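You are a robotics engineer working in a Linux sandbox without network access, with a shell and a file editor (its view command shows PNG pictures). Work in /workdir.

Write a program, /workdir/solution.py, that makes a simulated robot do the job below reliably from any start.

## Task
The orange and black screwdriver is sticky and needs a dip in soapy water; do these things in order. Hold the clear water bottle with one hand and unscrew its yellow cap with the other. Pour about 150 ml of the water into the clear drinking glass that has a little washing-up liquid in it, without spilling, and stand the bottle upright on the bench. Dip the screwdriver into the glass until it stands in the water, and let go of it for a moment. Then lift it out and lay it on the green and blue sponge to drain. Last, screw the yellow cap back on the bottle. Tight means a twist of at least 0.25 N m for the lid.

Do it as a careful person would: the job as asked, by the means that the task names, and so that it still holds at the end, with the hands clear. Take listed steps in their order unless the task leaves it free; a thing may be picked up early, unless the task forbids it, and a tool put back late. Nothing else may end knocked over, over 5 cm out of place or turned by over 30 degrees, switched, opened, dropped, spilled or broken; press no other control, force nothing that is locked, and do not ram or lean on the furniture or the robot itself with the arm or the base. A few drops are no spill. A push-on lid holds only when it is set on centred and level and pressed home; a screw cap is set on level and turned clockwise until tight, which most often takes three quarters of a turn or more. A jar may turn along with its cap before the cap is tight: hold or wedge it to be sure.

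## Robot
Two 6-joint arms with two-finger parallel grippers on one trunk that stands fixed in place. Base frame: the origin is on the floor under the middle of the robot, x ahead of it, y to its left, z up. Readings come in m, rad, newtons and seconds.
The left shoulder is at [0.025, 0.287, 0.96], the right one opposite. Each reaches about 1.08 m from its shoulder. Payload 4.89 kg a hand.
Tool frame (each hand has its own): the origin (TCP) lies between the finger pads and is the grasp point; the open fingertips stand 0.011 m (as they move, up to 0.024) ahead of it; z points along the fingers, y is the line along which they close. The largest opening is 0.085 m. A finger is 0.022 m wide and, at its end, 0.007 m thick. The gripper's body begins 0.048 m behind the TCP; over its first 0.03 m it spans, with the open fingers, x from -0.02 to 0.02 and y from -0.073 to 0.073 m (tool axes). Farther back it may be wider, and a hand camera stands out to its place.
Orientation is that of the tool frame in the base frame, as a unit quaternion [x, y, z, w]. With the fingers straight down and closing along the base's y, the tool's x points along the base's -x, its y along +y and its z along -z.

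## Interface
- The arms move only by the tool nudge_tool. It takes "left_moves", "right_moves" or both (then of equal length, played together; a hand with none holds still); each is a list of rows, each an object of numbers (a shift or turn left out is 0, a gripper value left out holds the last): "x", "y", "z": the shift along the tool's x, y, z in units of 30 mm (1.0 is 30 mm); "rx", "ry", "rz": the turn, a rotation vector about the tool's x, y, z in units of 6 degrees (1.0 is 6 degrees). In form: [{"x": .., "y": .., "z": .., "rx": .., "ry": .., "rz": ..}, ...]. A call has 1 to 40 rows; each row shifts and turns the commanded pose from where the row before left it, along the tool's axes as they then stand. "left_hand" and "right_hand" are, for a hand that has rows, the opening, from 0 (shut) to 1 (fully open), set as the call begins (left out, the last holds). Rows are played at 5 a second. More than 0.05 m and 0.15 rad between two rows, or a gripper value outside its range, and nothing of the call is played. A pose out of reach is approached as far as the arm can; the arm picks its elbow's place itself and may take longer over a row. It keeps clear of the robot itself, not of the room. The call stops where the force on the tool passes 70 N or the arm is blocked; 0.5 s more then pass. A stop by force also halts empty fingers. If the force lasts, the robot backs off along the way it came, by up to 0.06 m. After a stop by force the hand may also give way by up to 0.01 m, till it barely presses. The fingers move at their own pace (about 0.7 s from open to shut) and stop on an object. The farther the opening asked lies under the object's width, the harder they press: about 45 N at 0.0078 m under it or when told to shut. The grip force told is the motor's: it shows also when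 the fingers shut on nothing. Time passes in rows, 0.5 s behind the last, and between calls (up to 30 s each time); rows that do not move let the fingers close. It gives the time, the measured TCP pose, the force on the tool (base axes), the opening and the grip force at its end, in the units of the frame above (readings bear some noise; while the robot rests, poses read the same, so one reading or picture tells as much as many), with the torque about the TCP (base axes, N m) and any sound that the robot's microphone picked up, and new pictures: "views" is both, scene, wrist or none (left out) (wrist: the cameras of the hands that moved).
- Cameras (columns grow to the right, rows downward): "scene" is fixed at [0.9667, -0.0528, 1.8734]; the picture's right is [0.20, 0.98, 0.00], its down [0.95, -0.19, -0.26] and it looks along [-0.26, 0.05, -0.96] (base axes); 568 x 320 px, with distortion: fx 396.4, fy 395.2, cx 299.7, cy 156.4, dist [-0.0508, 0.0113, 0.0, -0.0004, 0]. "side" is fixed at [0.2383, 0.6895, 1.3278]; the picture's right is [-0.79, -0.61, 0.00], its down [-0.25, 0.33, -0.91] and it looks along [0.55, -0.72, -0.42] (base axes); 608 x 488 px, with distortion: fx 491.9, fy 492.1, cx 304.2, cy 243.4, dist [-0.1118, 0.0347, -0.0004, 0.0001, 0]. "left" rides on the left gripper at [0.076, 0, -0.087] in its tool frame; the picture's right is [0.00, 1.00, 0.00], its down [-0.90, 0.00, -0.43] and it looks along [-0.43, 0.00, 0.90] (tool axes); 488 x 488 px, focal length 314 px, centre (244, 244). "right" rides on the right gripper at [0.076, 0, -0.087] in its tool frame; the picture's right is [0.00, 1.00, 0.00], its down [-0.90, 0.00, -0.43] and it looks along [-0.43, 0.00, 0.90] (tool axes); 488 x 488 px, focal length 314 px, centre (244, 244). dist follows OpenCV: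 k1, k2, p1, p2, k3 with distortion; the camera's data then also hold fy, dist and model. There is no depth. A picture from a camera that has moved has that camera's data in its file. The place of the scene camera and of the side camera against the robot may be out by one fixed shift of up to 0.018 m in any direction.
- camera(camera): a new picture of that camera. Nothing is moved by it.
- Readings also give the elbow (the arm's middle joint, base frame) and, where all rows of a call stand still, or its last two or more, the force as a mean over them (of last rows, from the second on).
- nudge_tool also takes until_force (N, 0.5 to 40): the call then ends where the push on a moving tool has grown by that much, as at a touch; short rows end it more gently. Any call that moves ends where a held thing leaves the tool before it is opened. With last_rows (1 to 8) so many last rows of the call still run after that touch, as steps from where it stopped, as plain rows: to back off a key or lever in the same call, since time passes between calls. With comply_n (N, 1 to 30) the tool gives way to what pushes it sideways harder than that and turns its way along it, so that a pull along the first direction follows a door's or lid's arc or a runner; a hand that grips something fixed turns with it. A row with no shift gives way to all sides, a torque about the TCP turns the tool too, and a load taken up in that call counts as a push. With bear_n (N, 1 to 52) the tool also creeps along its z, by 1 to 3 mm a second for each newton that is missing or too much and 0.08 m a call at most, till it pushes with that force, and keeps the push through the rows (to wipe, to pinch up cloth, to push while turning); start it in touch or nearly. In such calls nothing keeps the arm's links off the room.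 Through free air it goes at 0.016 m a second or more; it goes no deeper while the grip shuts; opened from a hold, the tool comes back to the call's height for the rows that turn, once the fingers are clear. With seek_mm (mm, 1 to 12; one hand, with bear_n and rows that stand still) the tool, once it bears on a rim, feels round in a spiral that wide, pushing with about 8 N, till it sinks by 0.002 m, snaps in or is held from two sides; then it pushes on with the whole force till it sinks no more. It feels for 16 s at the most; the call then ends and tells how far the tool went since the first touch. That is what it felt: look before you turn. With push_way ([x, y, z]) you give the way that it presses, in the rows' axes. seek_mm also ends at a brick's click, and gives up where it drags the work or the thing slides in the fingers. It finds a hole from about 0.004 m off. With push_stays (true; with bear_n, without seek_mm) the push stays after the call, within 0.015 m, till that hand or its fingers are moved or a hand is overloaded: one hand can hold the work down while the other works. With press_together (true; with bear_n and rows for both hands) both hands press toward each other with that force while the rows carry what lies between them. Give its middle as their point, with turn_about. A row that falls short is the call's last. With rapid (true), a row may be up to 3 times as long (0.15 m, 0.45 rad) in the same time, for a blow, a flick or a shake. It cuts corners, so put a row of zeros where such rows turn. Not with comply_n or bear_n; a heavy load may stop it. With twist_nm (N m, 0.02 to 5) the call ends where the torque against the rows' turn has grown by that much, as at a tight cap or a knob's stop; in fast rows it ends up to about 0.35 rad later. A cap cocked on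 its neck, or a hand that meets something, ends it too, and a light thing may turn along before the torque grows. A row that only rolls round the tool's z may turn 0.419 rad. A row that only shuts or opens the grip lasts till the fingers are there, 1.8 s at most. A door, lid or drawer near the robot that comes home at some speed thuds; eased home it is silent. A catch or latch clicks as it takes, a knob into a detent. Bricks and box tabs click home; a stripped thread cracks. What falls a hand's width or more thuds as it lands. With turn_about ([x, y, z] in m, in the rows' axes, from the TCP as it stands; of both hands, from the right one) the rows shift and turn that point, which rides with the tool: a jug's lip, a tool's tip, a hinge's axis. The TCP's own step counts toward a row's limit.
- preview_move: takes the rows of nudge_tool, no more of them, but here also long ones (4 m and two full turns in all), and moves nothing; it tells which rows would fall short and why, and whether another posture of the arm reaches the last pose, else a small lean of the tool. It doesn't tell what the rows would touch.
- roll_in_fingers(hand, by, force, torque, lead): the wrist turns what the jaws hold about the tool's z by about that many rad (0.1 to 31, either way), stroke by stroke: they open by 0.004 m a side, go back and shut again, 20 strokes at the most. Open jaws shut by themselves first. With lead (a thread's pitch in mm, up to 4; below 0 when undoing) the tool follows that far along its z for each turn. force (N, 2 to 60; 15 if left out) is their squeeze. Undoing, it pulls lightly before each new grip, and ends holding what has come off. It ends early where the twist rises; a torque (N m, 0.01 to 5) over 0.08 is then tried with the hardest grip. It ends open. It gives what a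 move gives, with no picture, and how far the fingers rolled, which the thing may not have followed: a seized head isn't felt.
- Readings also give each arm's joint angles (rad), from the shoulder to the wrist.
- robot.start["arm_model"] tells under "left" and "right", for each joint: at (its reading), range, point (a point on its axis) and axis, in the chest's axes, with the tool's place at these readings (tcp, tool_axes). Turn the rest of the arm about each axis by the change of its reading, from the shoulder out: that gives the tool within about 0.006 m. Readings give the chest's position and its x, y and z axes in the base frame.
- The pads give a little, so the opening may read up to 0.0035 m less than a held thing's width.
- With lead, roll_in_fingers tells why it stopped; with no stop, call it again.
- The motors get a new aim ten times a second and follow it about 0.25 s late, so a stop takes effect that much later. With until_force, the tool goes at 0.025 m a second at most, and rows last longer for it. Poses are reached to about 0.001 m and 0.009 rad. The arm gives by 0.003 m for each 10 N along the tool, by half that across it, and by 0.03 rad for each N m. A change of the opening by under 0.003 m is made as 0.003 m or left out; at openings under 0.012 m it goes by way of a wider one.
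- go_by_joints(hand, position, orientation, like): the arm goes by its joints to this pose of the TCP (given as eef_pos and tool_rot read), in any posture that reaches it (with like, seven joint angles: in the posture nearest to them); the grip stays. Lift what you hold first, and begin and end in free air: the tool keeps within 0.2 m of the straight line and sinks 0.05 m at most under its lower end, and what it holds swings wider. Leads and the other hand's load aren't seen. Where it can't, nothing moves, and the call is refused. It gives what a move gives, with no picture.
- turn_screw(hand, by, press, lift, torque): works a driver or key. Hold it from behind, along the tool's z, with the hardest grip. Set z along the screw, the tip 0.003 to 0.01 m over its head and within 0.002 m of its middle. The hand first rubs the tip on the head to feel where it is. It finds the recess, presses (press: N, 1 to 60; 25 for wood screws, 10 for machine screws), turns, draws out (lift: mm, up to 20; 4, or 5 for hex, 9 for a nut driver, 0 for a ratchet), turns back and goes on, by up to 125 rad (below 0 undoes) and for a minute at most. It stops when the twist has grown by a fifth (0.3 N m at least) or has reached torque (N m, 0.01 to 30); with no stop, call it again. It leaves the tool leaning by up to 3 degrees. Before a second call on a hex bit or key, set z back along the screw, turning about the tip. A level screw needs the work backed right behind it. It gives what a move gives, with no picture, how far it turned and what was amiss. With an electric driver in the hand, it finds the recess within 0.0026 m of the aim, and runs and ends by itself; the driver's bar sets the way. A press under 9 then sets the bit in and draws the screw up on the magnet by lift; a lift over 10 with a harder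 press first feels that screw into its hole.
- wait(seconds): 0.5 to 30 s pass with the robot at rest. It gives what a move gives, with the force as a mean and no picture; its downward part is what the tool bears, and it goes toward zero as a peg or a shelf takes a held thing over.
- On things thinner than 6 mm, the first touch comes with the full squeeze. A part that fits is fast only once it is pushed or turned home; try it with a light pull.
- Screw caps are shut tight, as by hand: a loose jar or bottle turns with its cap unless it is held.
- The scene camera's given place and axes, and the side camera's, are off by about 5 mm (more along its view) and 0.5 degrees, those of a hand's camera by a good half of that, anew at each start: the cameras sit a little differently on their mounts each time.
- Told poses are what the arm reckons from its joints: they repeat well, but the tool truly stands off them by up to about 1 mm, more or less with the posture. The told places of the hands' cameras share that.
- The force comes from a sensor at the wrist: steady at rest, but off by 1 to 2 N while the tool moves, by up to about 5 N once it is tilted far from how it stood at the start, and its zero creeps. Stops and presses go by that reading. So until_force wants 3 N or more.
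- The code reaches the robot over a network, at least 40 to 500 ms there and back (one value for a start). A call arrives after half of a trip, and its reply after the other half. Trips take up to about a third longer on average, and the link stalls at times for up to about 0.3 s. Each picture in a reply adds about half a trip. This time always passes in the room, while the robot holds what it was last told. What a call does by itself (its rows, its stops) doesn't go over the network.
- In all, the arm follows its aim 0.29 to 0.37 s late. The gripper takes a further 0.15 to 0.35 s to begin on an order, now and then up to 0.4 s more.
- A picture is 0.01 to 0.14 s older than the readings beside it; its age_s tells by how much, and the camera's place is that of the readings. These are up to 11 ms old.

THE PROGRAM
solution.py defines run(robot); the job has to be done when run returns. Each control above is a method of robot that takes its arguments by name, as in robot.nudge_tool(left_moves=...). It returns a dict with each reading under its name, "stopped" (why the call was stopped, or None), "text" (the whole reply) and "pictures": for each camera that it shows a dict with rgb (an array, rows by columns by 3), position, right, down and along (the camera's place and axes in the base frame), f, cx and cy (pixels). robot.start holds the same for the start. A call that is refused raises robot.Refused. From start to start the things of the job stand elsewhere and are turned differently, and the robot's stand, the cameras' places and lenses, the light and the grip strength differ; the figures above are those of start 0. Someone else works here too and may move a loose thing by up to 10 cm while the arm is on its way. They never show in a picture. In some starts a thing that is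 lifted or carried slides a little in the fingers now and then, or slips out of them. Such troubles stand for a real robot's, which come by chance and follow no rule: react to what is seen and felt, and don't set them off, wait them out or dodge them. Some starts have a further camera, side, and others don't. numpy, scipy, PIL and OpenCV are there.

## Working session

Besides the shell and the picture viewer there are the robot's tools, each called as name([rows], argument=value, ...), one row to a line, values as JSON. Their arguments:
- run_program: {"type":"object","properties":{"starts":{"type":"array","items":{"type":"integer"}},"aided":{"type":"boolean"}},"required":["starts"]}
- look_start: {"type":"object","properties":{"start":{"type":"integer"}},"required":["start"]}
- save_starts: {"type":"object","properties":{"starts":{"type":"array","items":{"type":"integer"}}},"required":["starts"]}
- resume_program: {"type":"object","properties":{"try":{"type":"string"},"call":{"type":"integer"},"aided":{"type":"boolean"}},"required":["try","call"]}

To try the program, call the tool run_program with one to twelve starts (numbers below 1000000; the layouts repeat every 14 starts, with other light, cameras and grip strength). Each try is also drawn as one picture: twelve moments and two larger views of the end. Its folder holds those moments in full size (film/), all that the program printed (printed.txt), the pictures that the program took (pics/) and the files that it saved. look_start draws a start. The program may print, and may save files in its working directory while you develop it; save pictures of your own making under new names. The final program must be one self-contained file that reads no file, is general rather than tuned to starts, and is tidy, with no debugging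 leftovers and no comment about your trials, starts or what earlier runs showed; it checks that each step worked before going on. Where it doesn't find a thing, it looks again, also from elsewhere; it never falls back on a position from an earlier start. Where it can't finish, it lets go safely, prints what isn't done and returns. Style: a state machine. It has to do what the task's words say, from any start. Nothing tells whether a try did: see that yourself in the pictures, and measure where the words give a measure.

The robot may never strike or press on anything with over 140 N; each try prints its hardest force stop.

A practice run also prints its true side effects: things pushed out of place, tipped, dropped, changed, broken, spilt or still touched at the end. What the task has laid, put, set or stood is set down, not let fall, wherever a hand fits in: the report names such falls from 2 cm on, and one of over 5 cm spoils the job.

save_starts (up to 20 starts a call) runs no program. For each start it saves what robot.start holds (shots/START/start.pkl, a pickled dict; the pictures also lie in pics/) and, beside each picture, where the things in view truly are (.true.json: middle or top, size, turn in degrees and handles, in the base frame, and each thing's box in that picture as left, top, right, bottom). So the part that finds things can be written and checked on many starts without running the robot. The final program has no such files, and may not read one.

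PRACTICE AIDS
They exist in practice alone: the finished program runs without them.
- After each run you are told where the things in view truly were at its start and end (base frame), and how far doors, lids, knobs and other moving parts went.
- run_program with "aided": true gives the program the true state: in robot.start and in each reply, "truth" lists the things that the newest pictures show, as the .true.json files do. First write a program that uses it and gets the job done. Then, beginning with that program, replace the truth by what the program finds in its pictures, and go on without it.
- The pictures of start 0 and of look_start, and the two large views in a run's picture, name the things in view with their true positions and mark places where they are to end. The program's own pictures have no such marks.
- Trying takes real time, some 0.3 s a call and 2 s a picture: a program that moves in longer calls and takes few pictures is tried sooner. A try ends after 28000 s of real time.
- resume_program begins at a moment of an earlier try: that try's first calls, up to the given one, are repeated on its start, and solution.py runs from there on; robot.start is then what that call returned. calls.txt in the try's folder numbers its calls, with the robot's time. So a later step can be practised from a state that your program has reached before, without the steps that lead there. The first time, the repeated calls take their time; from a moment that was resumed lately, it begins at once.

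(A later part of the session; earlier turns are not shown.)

run_program(starts=[200,201,202,203,204,205,206,207,208,209,210,211], aided=false)

```text
start 200: the program ran to its end; ended at 585 s after 231 calls; force stops 0; side effects: none; picture: runs/029_start200/film.png
truly, at the start (base frame, m): water bottle middle [0.613, -0.12, 0.856], turned -134.0 degrees; drinking glass middle [0.801, -0.139, 0.805], turned 172.0 degrees; repair bench top top [0.96, -0.07, 0.75], turned 0.0 degrees; cross screwdriver middle [0.847, -0.401, 0.765], turned -92.0 degrees; sponge middle [0.755, 0.381, 0.766]; lid middle [0.613, -0.12, 0.96], turned -134.0 degrees
truly, at the end (base frame, m): water bottle middle [0.801, -0.01, 0.856], turned -85.0 degrees; drinking glass middle [0.801, -0.139, 0.805], turned 172.0 degrees; repair bench top top [0.96, -0.07, 0.75], turned 0.0 degrees; cross screwdriver middle [0.736, 0.407, 0.796], turned 125.0 degrees; sponge middle [0.755, 0.381, 0.766]
truly, parts that move: tape rewind key slides from 0 (shut) to 4 (open) mm: -0 at the start, -0 to -0 on the way, -0 at the end; tape play key slides from 0 (shut) to 4 (open) mm: -0 at the start, -0 to -0 on the way, -0 at the end; tape stop key slides from 0 (shut) to 4 (open) mm: -0 at the start, -0 to -0 on the way, -0 at the end; echo time knob turns from 0 (shut) to 270 (open) degrees: 0 at the start, 0 to 0 on the way, 0 at the end; dock copy key slides from 0 (shut) to 3 (open) mm: -0 at the start, -0 to -0 on the way, -0 at the end; tape record key slides from 0 (shut) to 4 (open) mm: -0 at the start, -0 to -0 on the way, -0 at the end; tape volume knob turns from 0 (shut) to 270 (open) degrees: 0 at the start, 0 to 0 on the way, 0 at the end; tape recorder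 lid turns from 0 (shut) to 100 (open) degrees: -0 at the start, -0 to -0 on the way, -0 at the end
SURVEY
HOLD_BOTTLE
STEADY_BOTTLE
UNSCREW
PUT_CAP_DOWN
  setback: the cap slipped out of the fingers
SEARCH
POUR
STAND_BOTTLE
TAKE_DRIVER
DIP
TAKE_DRIVER
DRAIN
HOLD_BOTTLE
STEADY_BOTTLE
TAKE_CAP
SCREW_ON
CLEAR_HANDS
Done, with about 146 ml poured.

start 201: the program ran to its end; ended at 543 s after 236 calls; force stops 0; side effects: none; picture: runs/029_start201/film.png
truly, at the start (base frame, m): water bottle middle [0.824, 0.109, 0.856], turned 145.0 degrees; drinking glass middle [0.881, -0.206, 0.805], turned 40.0 degrees; repair bench top top [1.01, -0.07, 0.75], turned 0.0 degrees; cross screwdriver middle [0.782, -0.572, 0.765], turned 157.0 degrees; sponge middle [0.772, 0.256, 0.766]; lid middle [0.824, 0.109, 0.96], turned 145.0 degrees
truly, at the end (base frame, m): water bottle middle [0.691, -0.119, 0.856], turned 117.0 degrees; drinking glass middle [0.881, -0.206, 0.805], turned 40.0 degrees; repair bench top top [1.01, -0.07, 0.75], turned 0.0 degrees; cross screwdriver middle [0.774, 0.225, 0.793], turned -74.0 degrees; sponge middle [0.772, 0.256, 0.766]; lid middle [0.691, -0.119, 0.96], turned -46.0 degrees
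truly, parts that move: tape stop key slides from 0 (shut) to 4 (open) mm: -0 at the start, -0 to -0 on the way, -0 at the end; tape rewind key slides from 0 (shut) to 4 (open) mm: -0 at the start, -0 to -0 on the way, -0 at the end; tape volume knob turns from 0 (shut) to 270 (open) degrees: 0 at the start, 0 to 0 on the way, 0 at the end; pedal footswitch slides from 0 (shut) to 3 (open) mm: -0 at the start, -0 to -0 on the way, -0 at the end; pedal power switch slides from 0 (shut) to 12 (open) mm: 0 at the start, 0 to 0 on the way, 0 at the end; echo mix knob turns from 0 (shut) to 270 (open) degrees: 0 at the start, 0 to 0 on the way, 0 at the end; echo time knob turns from 0 (shut) to 270 (open) degrees: 0 at the start, 0 to 0 on the way, 0 at the end; dock copy key slides from 0 (shut) to 3 (open) mm: -0 at the start, -0 to -0 on the way, -0 at the end
SURVEY
HOLD_BOTTLE
STEADY_BOTTLE
UNSCREW
PUT_CAP_DOWN
POUR
STAND_BOTTLE
TAKE_DRIVER
DIP
TAKE_DRIVER
DRAIN
HOLD_BOTTLE
STEADY_BOTTLE
TAKE_CAP
SCREW_ON
CLEAR_HANDS
Done, with about 154 ml poured.

start 202: the program ran to its end; ended at 572 s after 241 calls; force stops 0; side effects: none; picture: runs/029_start202/film.png
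truly, at the start (base frame, m): water bottle middle [0.606, 0.185, 0.856], turned 91.0 degrees; drinking glass middle [0.756, -0.038, 0.805], turned -110.0 degrees; repair bench top top [0.96, -0.02, 0.75], turned 0.0 degrees; cross screwdriver middle [0.66, -0.378, 0.765], turned 152.0 degrees; sponge middle [0.77, 0.517, 0.766]; lid middle [0.606, 0.185, 0.96], turned 91.0 degrees; tape rewind key middle [0.907, 0.428, 0.794], slid to -0.0 (shut 0.0, open 0.004); tape stop key middle [0.909, 0.394, 0.794], slid to -0.0 (shut 0.0, open 0.004); tape play key middle [0.905, 0.462, 0.794], slid to -0.0 (shut 0.0, open 0.004); tape record key middle [0.903, 0.495, 0.794], slid to -0.0 (shut 0.0, open 0.004); tape volume knob middle [0.942, 0.391, 0.796], turned to 0.0 degrees (shut 0.0, open 270.0)
truly, at the end (base frame, m): water bottle middle [0.64, -0.12, 0.856], turned 100.0 degrees; drinking glass middle [0.756, -0.038, 0.805], turned -110.0 degrees; repair bench top top [0.96, -0.02, 0.75], turned 0.0 degrees; cross screwdriver middle [0.749, 0.492, 0.795], turned -112.0 degrees; sponge middle [0.77, 0.517, 0.766]; lid middle [0.64, -0.12, 0.96], turned -120.0 degrees
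truly, parts that move: tape rewind key slides from 0 (shut) to 4 (open) mm: -0 at the start, -0 to -0 on the way, -0 at the end; tape stop key slides from 0 (shut) to 4 (open) mm: -0 at the start, -0 to -0 on the way, -0 at the end; tape play key slides from 0 (shut) to 4 (open) mm: -0 at the start, -0 to -0 on the way, -0 at the end; tape record key slides from 0 (shut) to 4 (open) mm: -0 at the start, -0 to -0 on the way, -0 at the end; tape volume knob turns from 0 (shut) to 270 (open) degrees: 0 at the start, 0 to 0 on the way, 0 at the end; pedal footswitch slides from 0 (shut) to 3 (open) mm: -0 at the start, -0 to -0 on the way, -0 at the end; echo time knob turns from 0 (shut) to 270 (open) degrees: 0 at the start, 0 to 0 on the way, 0 at the end; echo mix knob turns from 0 (shut) to 270 (open) degrees: 0 at the start, 0 to 0 on the way, 0 at the end
SURVEY
HOLD_BOTTLE
STEADY_BOTTLE
UNSCREW
PUT_CAP_DOWN
POUR
STAND_BOTTLE
TAKE_DRIVER
DIP
TAKE_DRIVER
DRAIN
HOLD_BOTTLE
STEADY_BOTTLE
TAKE_CAP
SCREW_ON
CLEAR_HANDS
Done, with about 147 ml poured.

start 203: the program ran to its end; ended at 566 s after 243 calls; force stops 0; side effects: none; picture: runs/029_start203/film.png
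truly, at the start (base frame, m): water bottle middle [0.753, 0.303, 0.856], turned 88.0 degrees; drinking glass middle [0.795, -0.005, 0.805], turned 101.0 degrees; repair bench top top [0.96, -0.02, 0.75], turned 0.0 degrees; cross screwdriver middle [0.699, -0.493, 0.765], turned 61.0 degrees; sponge middle [0.688, 0.502, 0.766]; lid middle [0.753, 0.303, 0.96], turned 88.0 degrees; tape stop key middle [0.909, 0.394, 0.794], slid to -0.0 (shut 0.0, open 0.004); cassette middle [0.88, 0.28, 0.754], turned -94.0 degrees; tape rewind key middle [0.907, 0.428, 0.794], slid to -0.0 (shut 0.0, open 0.004)
truly, at the end (base frame, m): water bottle middle [0.637, -0.358, 0.856], turned 52.0 degrees; drinking glass middle [0.795, -0.005, 0.805], turned 101.0 degrees; repair bench top top [0.96, -0.02, 0.75], turned 0.0 degrees; cross screwdriver middle [0.685, 0.471, 0.796], turned -103.0 degrees; sponge middle [0.688, 0.502, 0.766]; lid middle [0.637, -0.358, 0.96], turned -134.0 degrees
truly, parts that move: tape stop key slides from 0 (shut) to 4 (open) mm: -0 at the start, -0 to -0 on the way, -0 at the end; tape rewind key slides from 0 (shut) to 4 (open) mm: -0 at the start, -0 to -0 on the way, -0 at the end; tape play key slides from 0 (shut) to 4 (open) mm: -0 at the start, -0 to -0 on the way, -0 at the end; tape record key slides from 0 (shut) to 4 (open) mm: -0 at the start, -0 to -0 on the way, -0 at the end; tape volume knob turns from 0 (shut) to 270 (open) degrees: 0 at the start, 0 to 0 on the way, 0 at the end; tape recorder lid turns from 0 (shut) to 100 (open) degrees: -0 at the start, -0 to -0 on the way, -0 at the end; pedal footswitch slides from 0 (shut) to 3 (open) mm: -0 at the start, -0 to -0 on the way, -0 at the end; pedal power switch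 slides from 0 (shut) to 12 (open) mm: 0 at the start, 0 to 0 on the way, 0 at the end
SURVEY
HOLD_BOTTLE
STEADY_BOTTLE
UNSCREW
PUT_CAP_DOWN
POUR
STAND_BOTTLE
TAKE_DRIVER
DIP
TAKE_DRIVER
DRAIN
HOLD_BOTTLE
STEADY_BOTTLE
TAKE_CAP
SCREW_ON
CLEAR_HANDS
Done, with about 155 ml poured.

start 204: the program ran to its end; ended at 538 s after 215 calls; force stops 0; side effects: none; picture: runs/029_start204/film.png
truly, at the start (base frame, m): water bottle middle [0.717, 0.088, 0.856], turned 33.0 degrees; drinking glass middle [0.797, -0.182, 0.805], turned -22.0 degrees; repair bench top top [0.96, -0.02, 0.75], turned 0.0 degrees; cross screwdriver middle [0.753, -0.076, 0.765], turned 168.0 degrees; sponge middle [0.801, 0.425, 0.766]; lid middle [0.717, 0.088, 0.96], turned 33.0 degrees
truly, at the end (base frame, m): water bottle middle [0.757, -0.362, 0.856], turned 25.0 degrees; drinking glass middle [0.797, -0.182, 0.805], turned -22.0 degrees; repair bench top top [0.96, -0.02, 0.75], turned 0.0 degrees; cross screwdriver middle [0.774, 0.409, 0.795], turned -127.0 degrees; sponge middle [0.801, 0.425, 0.766]; lid middle [0.757, -0.362, 0.96], turned 162.0 degrees
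truly, parts that move: tape stop key slides from 0 (shut) to 4 (open) mm: -0 at the start, -0 to -0 on the way, -0 at the end; pedal footswitch slides from 0 (shut) to 3 (open) mm: -0 at the start, -0 to -0 on the way, -0 at the end; pedal power switch slides from 0 (shut) to 12 (open) mm: 0 at the start, 0 to 0 on the way, 0 at the end; echo time knob turns from 0 (shut) to 270 (open) degrees: 0 at the start, 0 to 0 on the way, 0 at the end; echo mix knob turns from 0 (shut) to 270 (open) degrees: 0 at the start, 0 to 0 on the way, 0 at the end; dock copy key slides from 0 (shut) to 3 (open) mm: -0 at the start, -0 to -0 on the way, -0 at the end; lead test key slides from 0 (shut) to 3 (open) mm: -0 at the start, -0 to -0 on the way, -0 at the end; tape rewind key slides from 0 (shut) to 4 (open) mm: -0 at the start, -0 to -0 on the way, -0 at the end
SURVEY
HOLD_BOTTLE
STEADY_BOTTLE
UNSCREW
PUT_CAP_DOWN
POUR
STAND_BOTTLE
TAKE_DRIVER
DIP
TAKE_DRIVER
DRAIN
HOLD_BOTTLE
STEADY_BOTTLE
TAKE_CAP
SCREW_ON
CLEAR_HANDS
Done, with about 152 ml poured.

start 205: the program ran to its end; ended at 571 s after 223 calls; force stops 0; side effects: none; picture: runs/029_start205/film.png
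truly, at the start (base frame, m): water bottle middle [0.779, 0.077, 0.856], turned -174.0 degrees; drinking glass middle [0.79, -0.205, 0.805], turned -164.0 degrees; repair bench top top [0.96, -0.07, 0.75], turned 0.0 degrees; cross screwdriver middle [0.68, -0.339, 0.765], turned -9.0 degrees; sponge middle [0.79, 0.298, 0.766]; lid middle [0.779, 0.077, 0.96], turned -174.0 degrees
truly, at the end (base frame, m): water bottle middle [0.797, 0.0, 0.856], turned -149.0 degrees; drinking glass middle [0.79, -0.205, 0.805], turned -164.0 degrees; repair bench top top [0.96, -0.07, 0.75], turned 0.0 degrees; cross screwdriver middle [0.8, 0.269, 0.791], turned -87.0 degrees; sponge middle [0.79, 0.298, 0.766]
truly, parts that move: tape rewind key slides from 0 (shut) to 4 (open) mm: -0 at the start, -0 to -0 on the way, -0 at the end; tape play key slides from 0 (shut) to 4 (open) mm: -0 at the start, -0 to -0 on the way, -0 at the end; tape stop key slides from 0 (shut) to 4 (open) mm: -0 at the start, -0 to -0 on the way, -0 at the end; tape volume knob turns from 0 (shut) to 270 (open) degrees: 0 at the start, 0 to 0 on the way, 0 at the end; pedal footswitch slides from 0 (shut) to 3 (open) mm: -0 at the start, -0 to -0 on the way, -0 at the end; tape record key slides from 0 (shut) to 4 (open) mm: -0 at the start, -0 to -0 on the way, -0 at the end; tape recorder lid turns from 0 (shut) to 100 (open) degrees: -0 at the start, -0 to -0 on the way, -0 at the end
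SURVEY
HOLD_BOTTLE
STEADY_BOTTLE
UNSCREW
PUT_CAP_DOWN
POUR
STAND_BOTTLE
TAKE_DRIVER
DIP
TAKE_DRIVER
DRAIN
HOLD_BOTTLE
STEADY_BOTTLE
TAKE_CAP
SCREW_ON
CLEAR_HANDS
Done, with about 149 ml poured.

start 206: the program ran to its end; ended at 560 s after 216 calls; force stops 0; side effects: none; picture: runs/029_start206/film.png
truly, at the start (base frame, m): water bottle middle [0.631, 0.225, 0.856], turned -68.0 degrees; drinking glass middle [0.69, -0.219, 0.805], turned -48.0 degrees; repair bench top top [0.96, -0.02, 0.75], turned 0.0 degrees; cross screwdriver middle [0.778, -0.372, 0.765], turned -33.0 degrees; sponge middle [0.727, 0.061, 0.766]; lid middle [0.631, 0.225, 0.96], turned -68.0 degrees
truly, at the end (base frame, m): water bottle middle [0.793, -0.12, 0.856], turned -105.0 degrees; drinking glass middle [0.69, -0.219, 0.805], turned -48.0 degrees; repair bench top top [0.96, -0.02, 0.75], turned 0.0 degrees; cross screwdriver middle [0.731, 0.092, 0.795], turned 78.0 degrees; sponge middle [0.727, 0.061, 0.766]
truly, parts that move: tape stop key slides from 0 (shut) to 4 (open) mm: -0 at the start, -0 to -0 on the way, -0 at the end; tape rewind key slides from 0 (shut) to 4 (open) mm: -0 at the start, -0 to -0 on the way, -0 at the end; tape volume knob turns from 0 (shut) to 270 (open) degrees: 0 at the start, 0 to 0 on the way, 0 at the end; tape play key slides from 0 (shut) to 4 (open) mm: -0 at the start, -0 to -0 on the way, -0 at the end; pedal power switch slides from 0 (shut) to 12 (open) mm: 0 at the start, 0 to 0 on the way, 0 at the end; pedal footswitch slides from 0 (shut) to 3 (open) mm: -0 at the start, -0 to -0 on the way, -0 at the end; dock copy key slides from 0 (shut) to 3 (open) mm: -0 at the start, -0 to -0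 on the way, -0 at the end
SURVEY
HOLD_BOTTLE
STEADY_BOTTLE
UNSCREW
PUT_CAP_DOWN
POUR
STAND_BOTTLE
TAKE_DRIVER
DIP
TAKE_DRIVER
DRAIN
HOLD_BOTTLE
STEADY_BOTTLE
TAKE_CAP
SCREW_ON
CLEAR_HANDS
Done, with about 146 ml poured.

start 207: the program ran to its end; ended at 527 s after 228 calls; force stops 0; side effects: none; picture: runs/029_start207/film.png
truly, at the start (base frame, m): water bottle middle [0.714, 0.102, 0.856], turned -109.0 degrees; drinking glass middle [0.851, -0.066, 0.805], turned -5.0 degrees; repair bench top top [1.01, -0.02, 0.75], turned 0.0 degrees; cross screwdriver middle [0.857, -0.336, 0.765], turned -139.0 degrees; sponge middle [0.701, 0.351, 0.766]; lid middle [0.714, 0.102, 0.96], turned -110.0 degrees
truly, at the end (base frame, m): water bottle middle [0.688, 0.12, 0.856], turned -105.0 degrees; drinking glass middle [0.851, -0.066, 0.805], turned -5.0 degrees; repair bench top top [1.01, -0.02, 0.75], turned 0.0 degrees; cross screwdriver middle [0.73, 0.363, 0.793], turned 14.0 degrees; sponge middle [0.701, 0.351, 0.766]; lid middle [0.688, 0.12, 0.96], turned 28.0 degrees
truly, parts that move: pedal footswitch slides from 0 (shut) to 3 (open) mm: -0 at the start, -0 to -0 on the way, -0 at the end; echo mix knob turns from 0 (shut) to 270 (open) degrees: 0 at the start, 0 to 0 on the way, 0 at the end; echo time knob turns from 0 (shut) to 270 (open) degrees: 0 at the start, 0 to 0 on the way, 0 at the end; tape rewind key slides from 0 (shut) to 4 (open) mm: -0 at the start, -0 to -0 on the way, -0 at the end; tape play key slides from 0 (shut) to 4 (open) mm: -0 at the start, -0 to -0 on the way, -0 at the end; tape stop key slides from 0 (shut) to 4 (open) mm: -0 at the start, -0 to -0 on the way, -0 at the end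; tape record key slides from 0 (shut) to 4 (open) mm: -0 at the start, -0 to -0 on the way, -0 at the end; tape volume knob turns from 0 (shut) to 270 (open) degrees: 0 at the start, 0 to 0 on the way, 0 at the end
SURVEY
HOLD_BOTTLE
STEADY_BOTTLE
UNSCREW
PUT_CAP_DOWN
POUR
STAND_BOTTLE
TAKE_DRIVER
DIP
TAKE_DRIVER
DRAIN
HOLD_BOTTLE
STEADY_BOTTLE
TAKE_CAP
SCREW_ON
CLEAR_HANDS
Done, with about 146 ml poured.

start 208: the program ran to its end; ended at 592 s after 225 calls; force stops 0; side effects: none; picture: runs/029_start208/film.png
truly, at the start (base frame, m): water bottle middle [0.68, 0.235, 0.856], turned 38.0 degrees; drinking glass middle [0.783, 0.078, 0.805], turned -62.0 degrees; repair bench top top [1.01, -0.02, 0.75], turned 0.0 degrees; cross screwdriver middle [0.722, -0.472, 0.765], turned -56.0 degrees; sponge middle [0.732, 0.393, 0.766]; lid middle [0.68, 0.235, 0.96], turned 38.0 degrees
truly, at the end (base frame, m): water bottle middle [0.731, -0.121, 0.856], turned 2.0 degrees; drinking glass middle [0.783, 0.078, 0.805], turned -62.0 degrees; repair bench top top [1.01, -0.02, 0.75], turned 0.0 degrees; cross screwdriver middle [0.743, 0.423, 0.796], turned 91.0 degrees; sponge middle [0.732, 0.393, 0.766]; lid middle [0.731, -0.121, 0.96], turned -163.0 degrees
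truly, parts that move: tape stop key slides from 0 (shut) to 4 (open) mm: -0 at the start, -0 to -0 on the way, -0 at the end; tape rewind key slides from 0 (shut) to 4 (open) mm: -0 at the start, -0 to -0 on the way, -0 at the end; tape volume knob turns from 0 (shut) to 270 (open) degrees: 0 at the start, 0 to 0 on the way, 0 at the end; tape play key slides from 0 (shut) to 4 (open) mm: -0 at the start, -0 to -0 on the way, -0 at the end; pedal power switch slides from 0 (shut) to 12 (open) mm: 0 at the start, 0 to 0 on the way, 0 at the end; pedal footswitch slides from 0 (shut) to 3 (open) mm: -0 at the start, -0 to -0 on the way, -0 at the end; echo mix knob turns from 0 (shut) to 270 (open) degrees: 0 at the start, 0 to 0 on the way, 0 at the end; echo time knob turns from 0 (shut) to 270 (open) degrees: 0 at the start, 0 to 0 on the way, 0 at the end
SURVEY
HOLD_BOTTLE
STEADY_BOTTLE
UNSCREW
PUT_CAP_DOWN
POUR
STAND_BOTTLE
TAKE_DRIVER
DIP
TAKE_DRIVER
DRAIN
HOLD_BOTTLE
STEADY_BOTTLE
TAKE_CAP
SCREW_ON
CLEAR_HANDS
Done, with about 149 ml poured.

start 209: the program ran to its end; ended at 527 s after 262 calls; force stops 0; side effects: sponge tipped; picture: runs/029_start209/film.png
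truly, at the start (base frame, m): water bottle middle [0.622, 0.032, 0.856], turned -122.0 degrees; drinking glass middle [0.691, -0.252, 0.805], turned 20.0 degrees; repair bench top top [0.96, -0.07, 0.75], turned 0.0 degrees; cross screwdriver middle [0.722, -0.431, 0.765], turned 106.0 degrees; sponge middle [0.636, 0.387, 0.766]; lid middle [0.622, 0.032, 0.96], turned -122.0 degrees
truly, at the end (base frame, m): water bottle middle [0.639, -0.12, 0.856], turned -110.0 degrees; drinking glass middle [0.691, -0.252, 0.805], turned 20.0 degrees; repair bench top top [0.96, -0.07, 0.75], turned 0.0 degrees; cross screwdriver middle [0.722, 0.229, 0.762], turned 87.0 degrees; sponge middle [0.648, 0.409, 0.766]
truly, parts that move: tape rewind key slides from 0 (shut) to 4 (open) mm: -0 at the start, -0 to -0 on the way, -0 at the end; tape play key slides from 0 (shut) to 4 (open) mm: -0 at the start, -0 to -0 on the way, -0 at the end; tape stop key slides from 0 (shut) to 4 (open) mm: -0 at the start, -0 to -0 on the way, -0 at the end; pedal power switch slides from 0 (shut) to 12 (open) mm: 0 at the start, 0 to 0 on the way, 0 at the end; echo time knob turns from 0 (shut) to 270 (open) degrees: 0 at the start, 0 to 0 on the way, 0 at the end; echo mix knob turns from 0 (shut) to 270 (open) degrees: 0 at the start, 0 to 0 on the way, 0 at the end; tape record key slides from 0 (shut) to 4 (open) mm: -0 at the start, -0 to -0 on the way, -0 at the end; tape volume knob turns from 0 (shut) to 270 (open) degrees: 0 at the start, 0 to 0 on the way, 0 at the end
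SURVEY
HOLD_BOTTLE
STEADY_BOTTLE
UNSCREW
PUT_CAP_DOWN
POUR
STAND_BOTTLE
TAKE_DRIVER
DIP
TAKE_DRIVER
DRAIN
  setback: the driver is not to be seen where it was
SEARCH
TAKE_DRIVER
DRAIN
  setback: the sponge is not to be seen where it was
SEARCH
  setback: not found: sponge
SEARCH
  setback: not found: sponge
SEARCH
  setback: not found: sponge
SEARCH
  setback: not found: sponge
SEARCH
  setback: not found: sponge
SEARCH
  setback: not found: sponge
Not done: laying the screwdriver on the sponge; screwing the cap on; clearing the hands.

start 210: the program ran to its end; ended at 639 s after 242 calls; force stops 0; side effects: none; picture: runs/029_start210/film.png
truly, at the start (base frame, m): water bottle middle [0.816, 0.039, 0.856], turned 134.0 degrees; drinking glass middle [0.871, -0.215, 0.805], turned -4.0 degrees; repair bench top top [1.01, -0.07, 0.75], turned 0.0 degrees; cross screwdriver middle [0.737, -0.384, 0.765], turned 3.0 degrees; sponge middle [0.849, 0.367, 0.766]; lid middle [0.816, 0.039, 0.96], turned 134.0 degrees
truly, at the end (base frame, m): water bottle middle [0.685, -0.199, 0.856], turned 105.0 degrees; drinking glass middle [0.871, -0.215, 0.805], turned -4.0 degrees; repair bench top top [1.01, -0.07, 0.75], turned 0.0 degrees; cross screwdriver middle [0.841, 0.398, 0.793], turned 94.0 degrees; sponge middle [0.849, 0.367, 0.766]; lid middle [0.685, -0.199, 0.96], turned -10.0 degrees
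truly, parts that move: tape stop key slides from 0 (shut) to 4 (open) mm: -0 at the start, -0 to -0 on the way, -0 at the end; pedal power switch slides from 0 (shut) to 12 (open) mm: 0 at the start, 0 to 0 on the way, 0 at the end; pedal footswitch slides from 0 (shut) to 3 (open) mm: -0 at the start, -0 to -0 on the way, -0 at the end; dock copy key slides from 0 (shut) to 3 (open) mm: -0 at the start, -0 to -0 on the way, -0 at the end; tape rewind key slides from 0 (shut) to 4 (open) mm: -0 at the start, -0 to -0 on the way, -0 at the end; tape play key slides from 0 (shut) to 4 (open) mm: -0 at the start, -0 to -0 on the way, -0 at the end; tape record key slides from 0 (shut) to 4 (open) mm: -0 at the start, -0 to -0 on the way, -0 at the end; tape volume knob turns from 0 (shut) to 270 (open) degrees: 0 at the start, 0 to 0 on the way, 0 at the end
SURVEY
HOLD_BOTTLE
STEADY_BOTTLE
UNSCREW
PUT_CAP_DOWN
POUR
STAND_BOTTLE
TAKE_DRIVER
DIP
TAKE_DRIVER
DRAIN
HOLD_BOTTLE
STEADY_BOTTLE
TAKE_CAP
SCREW_ON
CLEAR_HANDS
Done, with about 157 ml poured.

start 211: the program ran to its end; ended at 489 s after 223 calls; force stops 0; side effects: none; picture: runs/029_start211/film.png
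truly, at the start (base frame, m): water bottle middle [0.719, 0.374, 0.856], turned -88.0 degrees; drinking glass middle [0.722, 0.049, 0.805], turned 94.0 degrees; repair bench top top [0.96, 0.03, 0.75], turned 0.0 degrees; cross screwdriver middle [0.733, -0.352, 0.765], turned -94.0 degrees; sponge middle [0.614, 0.402, 0.766]; lid middle [0.719, 0.374, 0.96], turned -88.0 degrees
truly, at the end (base frame, m): water bottle middle [0.639, 0.199, 0.856], turned -125.0 degrees; drinking glass middle [0.722, 0.049, 0.805], turned 94.0 degrees; repair bench top top [0.96, 0.03, 0.75], turned 0.0 degrees; cross screwdriver middle [0.612, 0.37, 0.796], turned -87.0 degrees; sponge middle [0.614, 0.402, 0.766]; lid middle [0.639, 0.199, 0.96], turned -34.0 degrees
truly, parts that move: tape stop key slides from 0 (shut) to 4 (open) mm: -0 at the start, -0 to -0 on the way, -0 at the end; tape rewind key slides from 0 (shut) to 4 (open) mm: -0 at the start, -0 to -0 on the way, -0 at the end; tape volume knob turns from 0 (shut) to 270 (open) degrees: 0 at the start, 0 to 0 on the way, 0 at the end; tape play key slides from 0 (shut) to 4 (open) mm: -0 at the start, -0 to -0 on the way, -0 at the end; tape record key slides from 0 (shut) to 4 (open) mm: -0 at the start, -0 to -0 on the way, -0 at the end; dock copy key slides from 0 (shut) to 3 (open) mm: -0 at the start, -0 to -0 on the way, -0 at the end; pedal power switch slides from 0 (shut) to 12 (open) mm: 0 at the start, 0 to 0 on the way, 0 at the end; pedal footswitch slides from 0 (shut) to 3 (open) mm: -0 at the start, -0 to -0 on the way, -0 at the end
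SURVEY
HOLD_BOTTLE
STEADY_BOTTLE
UNSCREW
PUT_CAP_DOWN
POUR
STAND_BOTTLE
TAKE_DRIVER
DIP
TAKE_DRIVER
DRAIN
HOLD_BOTTLE
STEADY_BOTTLE
TAKE_CAP
SCREW_ON
CLEAR_HANDS
Done, with about 147 ml poured.
```

View /workdir/runs/029_start209/film.png

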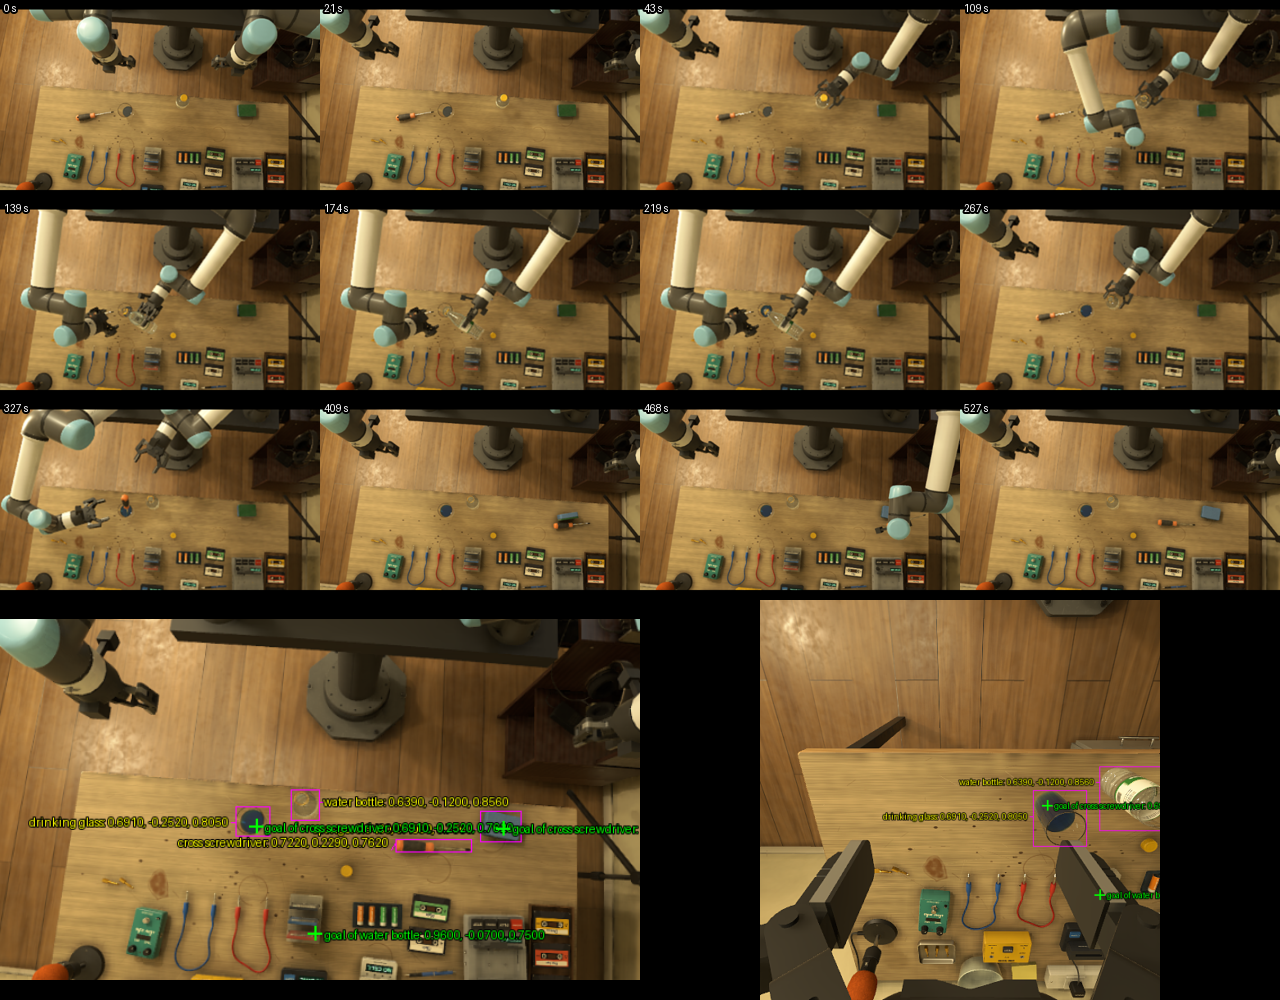

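```bash
cd /workdir && ls runs/029_start209 runs/029_start209/film && ls runs/029_start209/pics | grep png | tr '\n' ' ' && sed -n 150,215p runs/029_start209/calls.txt | cut -c1-260; cat mont.py
```

```text
runs/029_start209:
calls.txt
film
film.png
pics
printed.txt
solution.py

runs/029_start209/film:
00_0s.png
01_21s.png
02_43s.png
03_109s.png
04_139s.png
05_174s.png
06_219s.png
07_267s.png
08_327s.png
09_409s.png
10_468s.png
11_527s.png
000_left.png 000_right.png 000_scene.png 000_side.png 003_left.png 006_left.png 011_right.png 013_right.png 016_scene.png 017_scene.png 022_left.png 025_left.png 032_right.png 035_right.png 040_scene.png 049_right.png 050_scene.png 054_left.png 059_right.png 060_left.png 066_left.png 067_right.png 073_left.png 074_right.png 080_left.png 081_right.png 087_left.png 088_right.png 094_left.png 095_right.png 101_left.png 102_right.png 108_left.png 109_right.png 115_left.png 116_right.png 121_left.png 122_right.png 128_left.png 129_right.png 135_left.png 136_right.png 141_left.png 142_right.png 146_scene.png 148_left.png 150_left.png 156_left.png 158_scene.png 161_right.png 163_right.png 172_left.png 173_right.png 177_left.png 182_left.png 183_right.png 186_scene.png 189_right.png 191_right.png 199_right.png 200_right.png 207_right.png 212_left.png 214_left.png 219_right.png 221_right.png 223_scene.png 224_scene.png 227_left.png 229_left.png 234_left.png 235_left.png 239_right.png 241_right.png 243_scene.png 246_right.png 248_right.png 250_right.png 252_scene.png 255_right.png 257_right.png 259_right.png 261_scene.png 264_right.png 266_right.png 268_scene.png 271_right.png 273_right.png 275_right.png 277_scene.png 280_right.png 282_right.png 284_right.png 286_scene.png 293_left.png 150 319.5 s camera
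151 321.6 s nudge_tool
152 324.2 s nudge_tool
153 326.8 s wait
154 327.0 s camera
155 327.1 s camera
156 332.3 s nudge_tool
157 336.6 s nudge_tool
158 336.8 s camera
159 338.1 s nudge_tool
160 341.5 s nudge_tool
161 341.6 s camera
162 345.0 s nudge_tool
163 345.2 s camera
164 348.1 s nudge_tool
165 349.9 s nudge_tool
166 353.5 s nudge_tool
167 356.2 s wait
168 364.6 s nudge_tool
169 366.2 s nudge_tool
170 366.3 s camera
171 366.6 s camera
172 369.2 s nudge_tool
173 370.6 s nudge_tool
174 373.8 s nudge_tool
175 375.2 s nudge_tool
176 377.8 s nudge_tool
177 377.9 s camera
178 384.1 s nudge_tool
179 385.1 s nudge_tool
180 389.2 s go_by_joints
181 391.4 s nudge_tool
182 391.6 s camera
183 394.5 s nudge_tool
184 394.6 s camera
185 397.9 s nudge_tool
186 399.5 s nudge_tool
187 401.8 s nudge_tool
188 401.9 s camera
189 404.8 s nudge_tool
190 404.9 s camera
191 408.3 s nudge_tool
192 408.4 s camera
193 409.2 s camera
194 410.8 s nudge_tool
195 415.1 s nudge_tool
196 415.2 s camera
197 418.6 s nudge_tool
198 418.7 s camera
199 421.6 s nudge_tool
200 423.2 s nudge_tool
201 426.0 s nudge_tool
202 427.9 s nudge_tool
203 428.0 s camera
204 428.2 s camera
205 429.2 s nudge_tool
206 431.7 s nudge_tool
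207 431.8 s camera
208 434.7 s nudge_tool
209 434.8 s camera
210 438.7 s nudge_tool
211 438.8 s camera
212 439.9 s nudge_tool
213 442.4 s nudge_tool
214 442.6 s camera
215 445.5 s nudge_tool
import sys,cv2,numpy as np
def mont(ims,cols,out,scale=1):
    ims=[cv2.imread(i) if isinstance(i,str) else i for i in ims]
    if scale!=1: ims=[cv2.resize(i,None,fx=scale,fy=scale,interpolation=cv2.INTER_CUBIC if scale>1 else cv2.INTER_AREA) for i in ims]
    h=max(i.shape[0] for i in ims);w=max(i.shape[1] for i in ims)
    rows=(len(ims)+cols-1)//cols
    M=np.zeros((rows*h,cols*w,3),np.uint8)
    for k,i in enumerate(ims):
        if i.ndim==2: i=cv2.cvtColor(i,cv2.COLOR_GRAY2BGR)
        M[k//cols*h:k//cols*h+i.shape[0],k%cols*w:k%cols*w+i.shape[1]]=i
    cv2.imwrite(out,M)
if __name__=='__main__':
    mont(sys.argv[4:],int(sys.argv[2]),sys.argv[1],float(sys.argv[3]))
```

```bash
cd /workdir && P=runs/029_start209/pics && python3 mont.py v/m.png 3 1 $P/191_right.png $P/199_right.png $P/200_right.png $P/207_right.png $P/214_left.png $P/229_left.png
```

```text
(no output)
```

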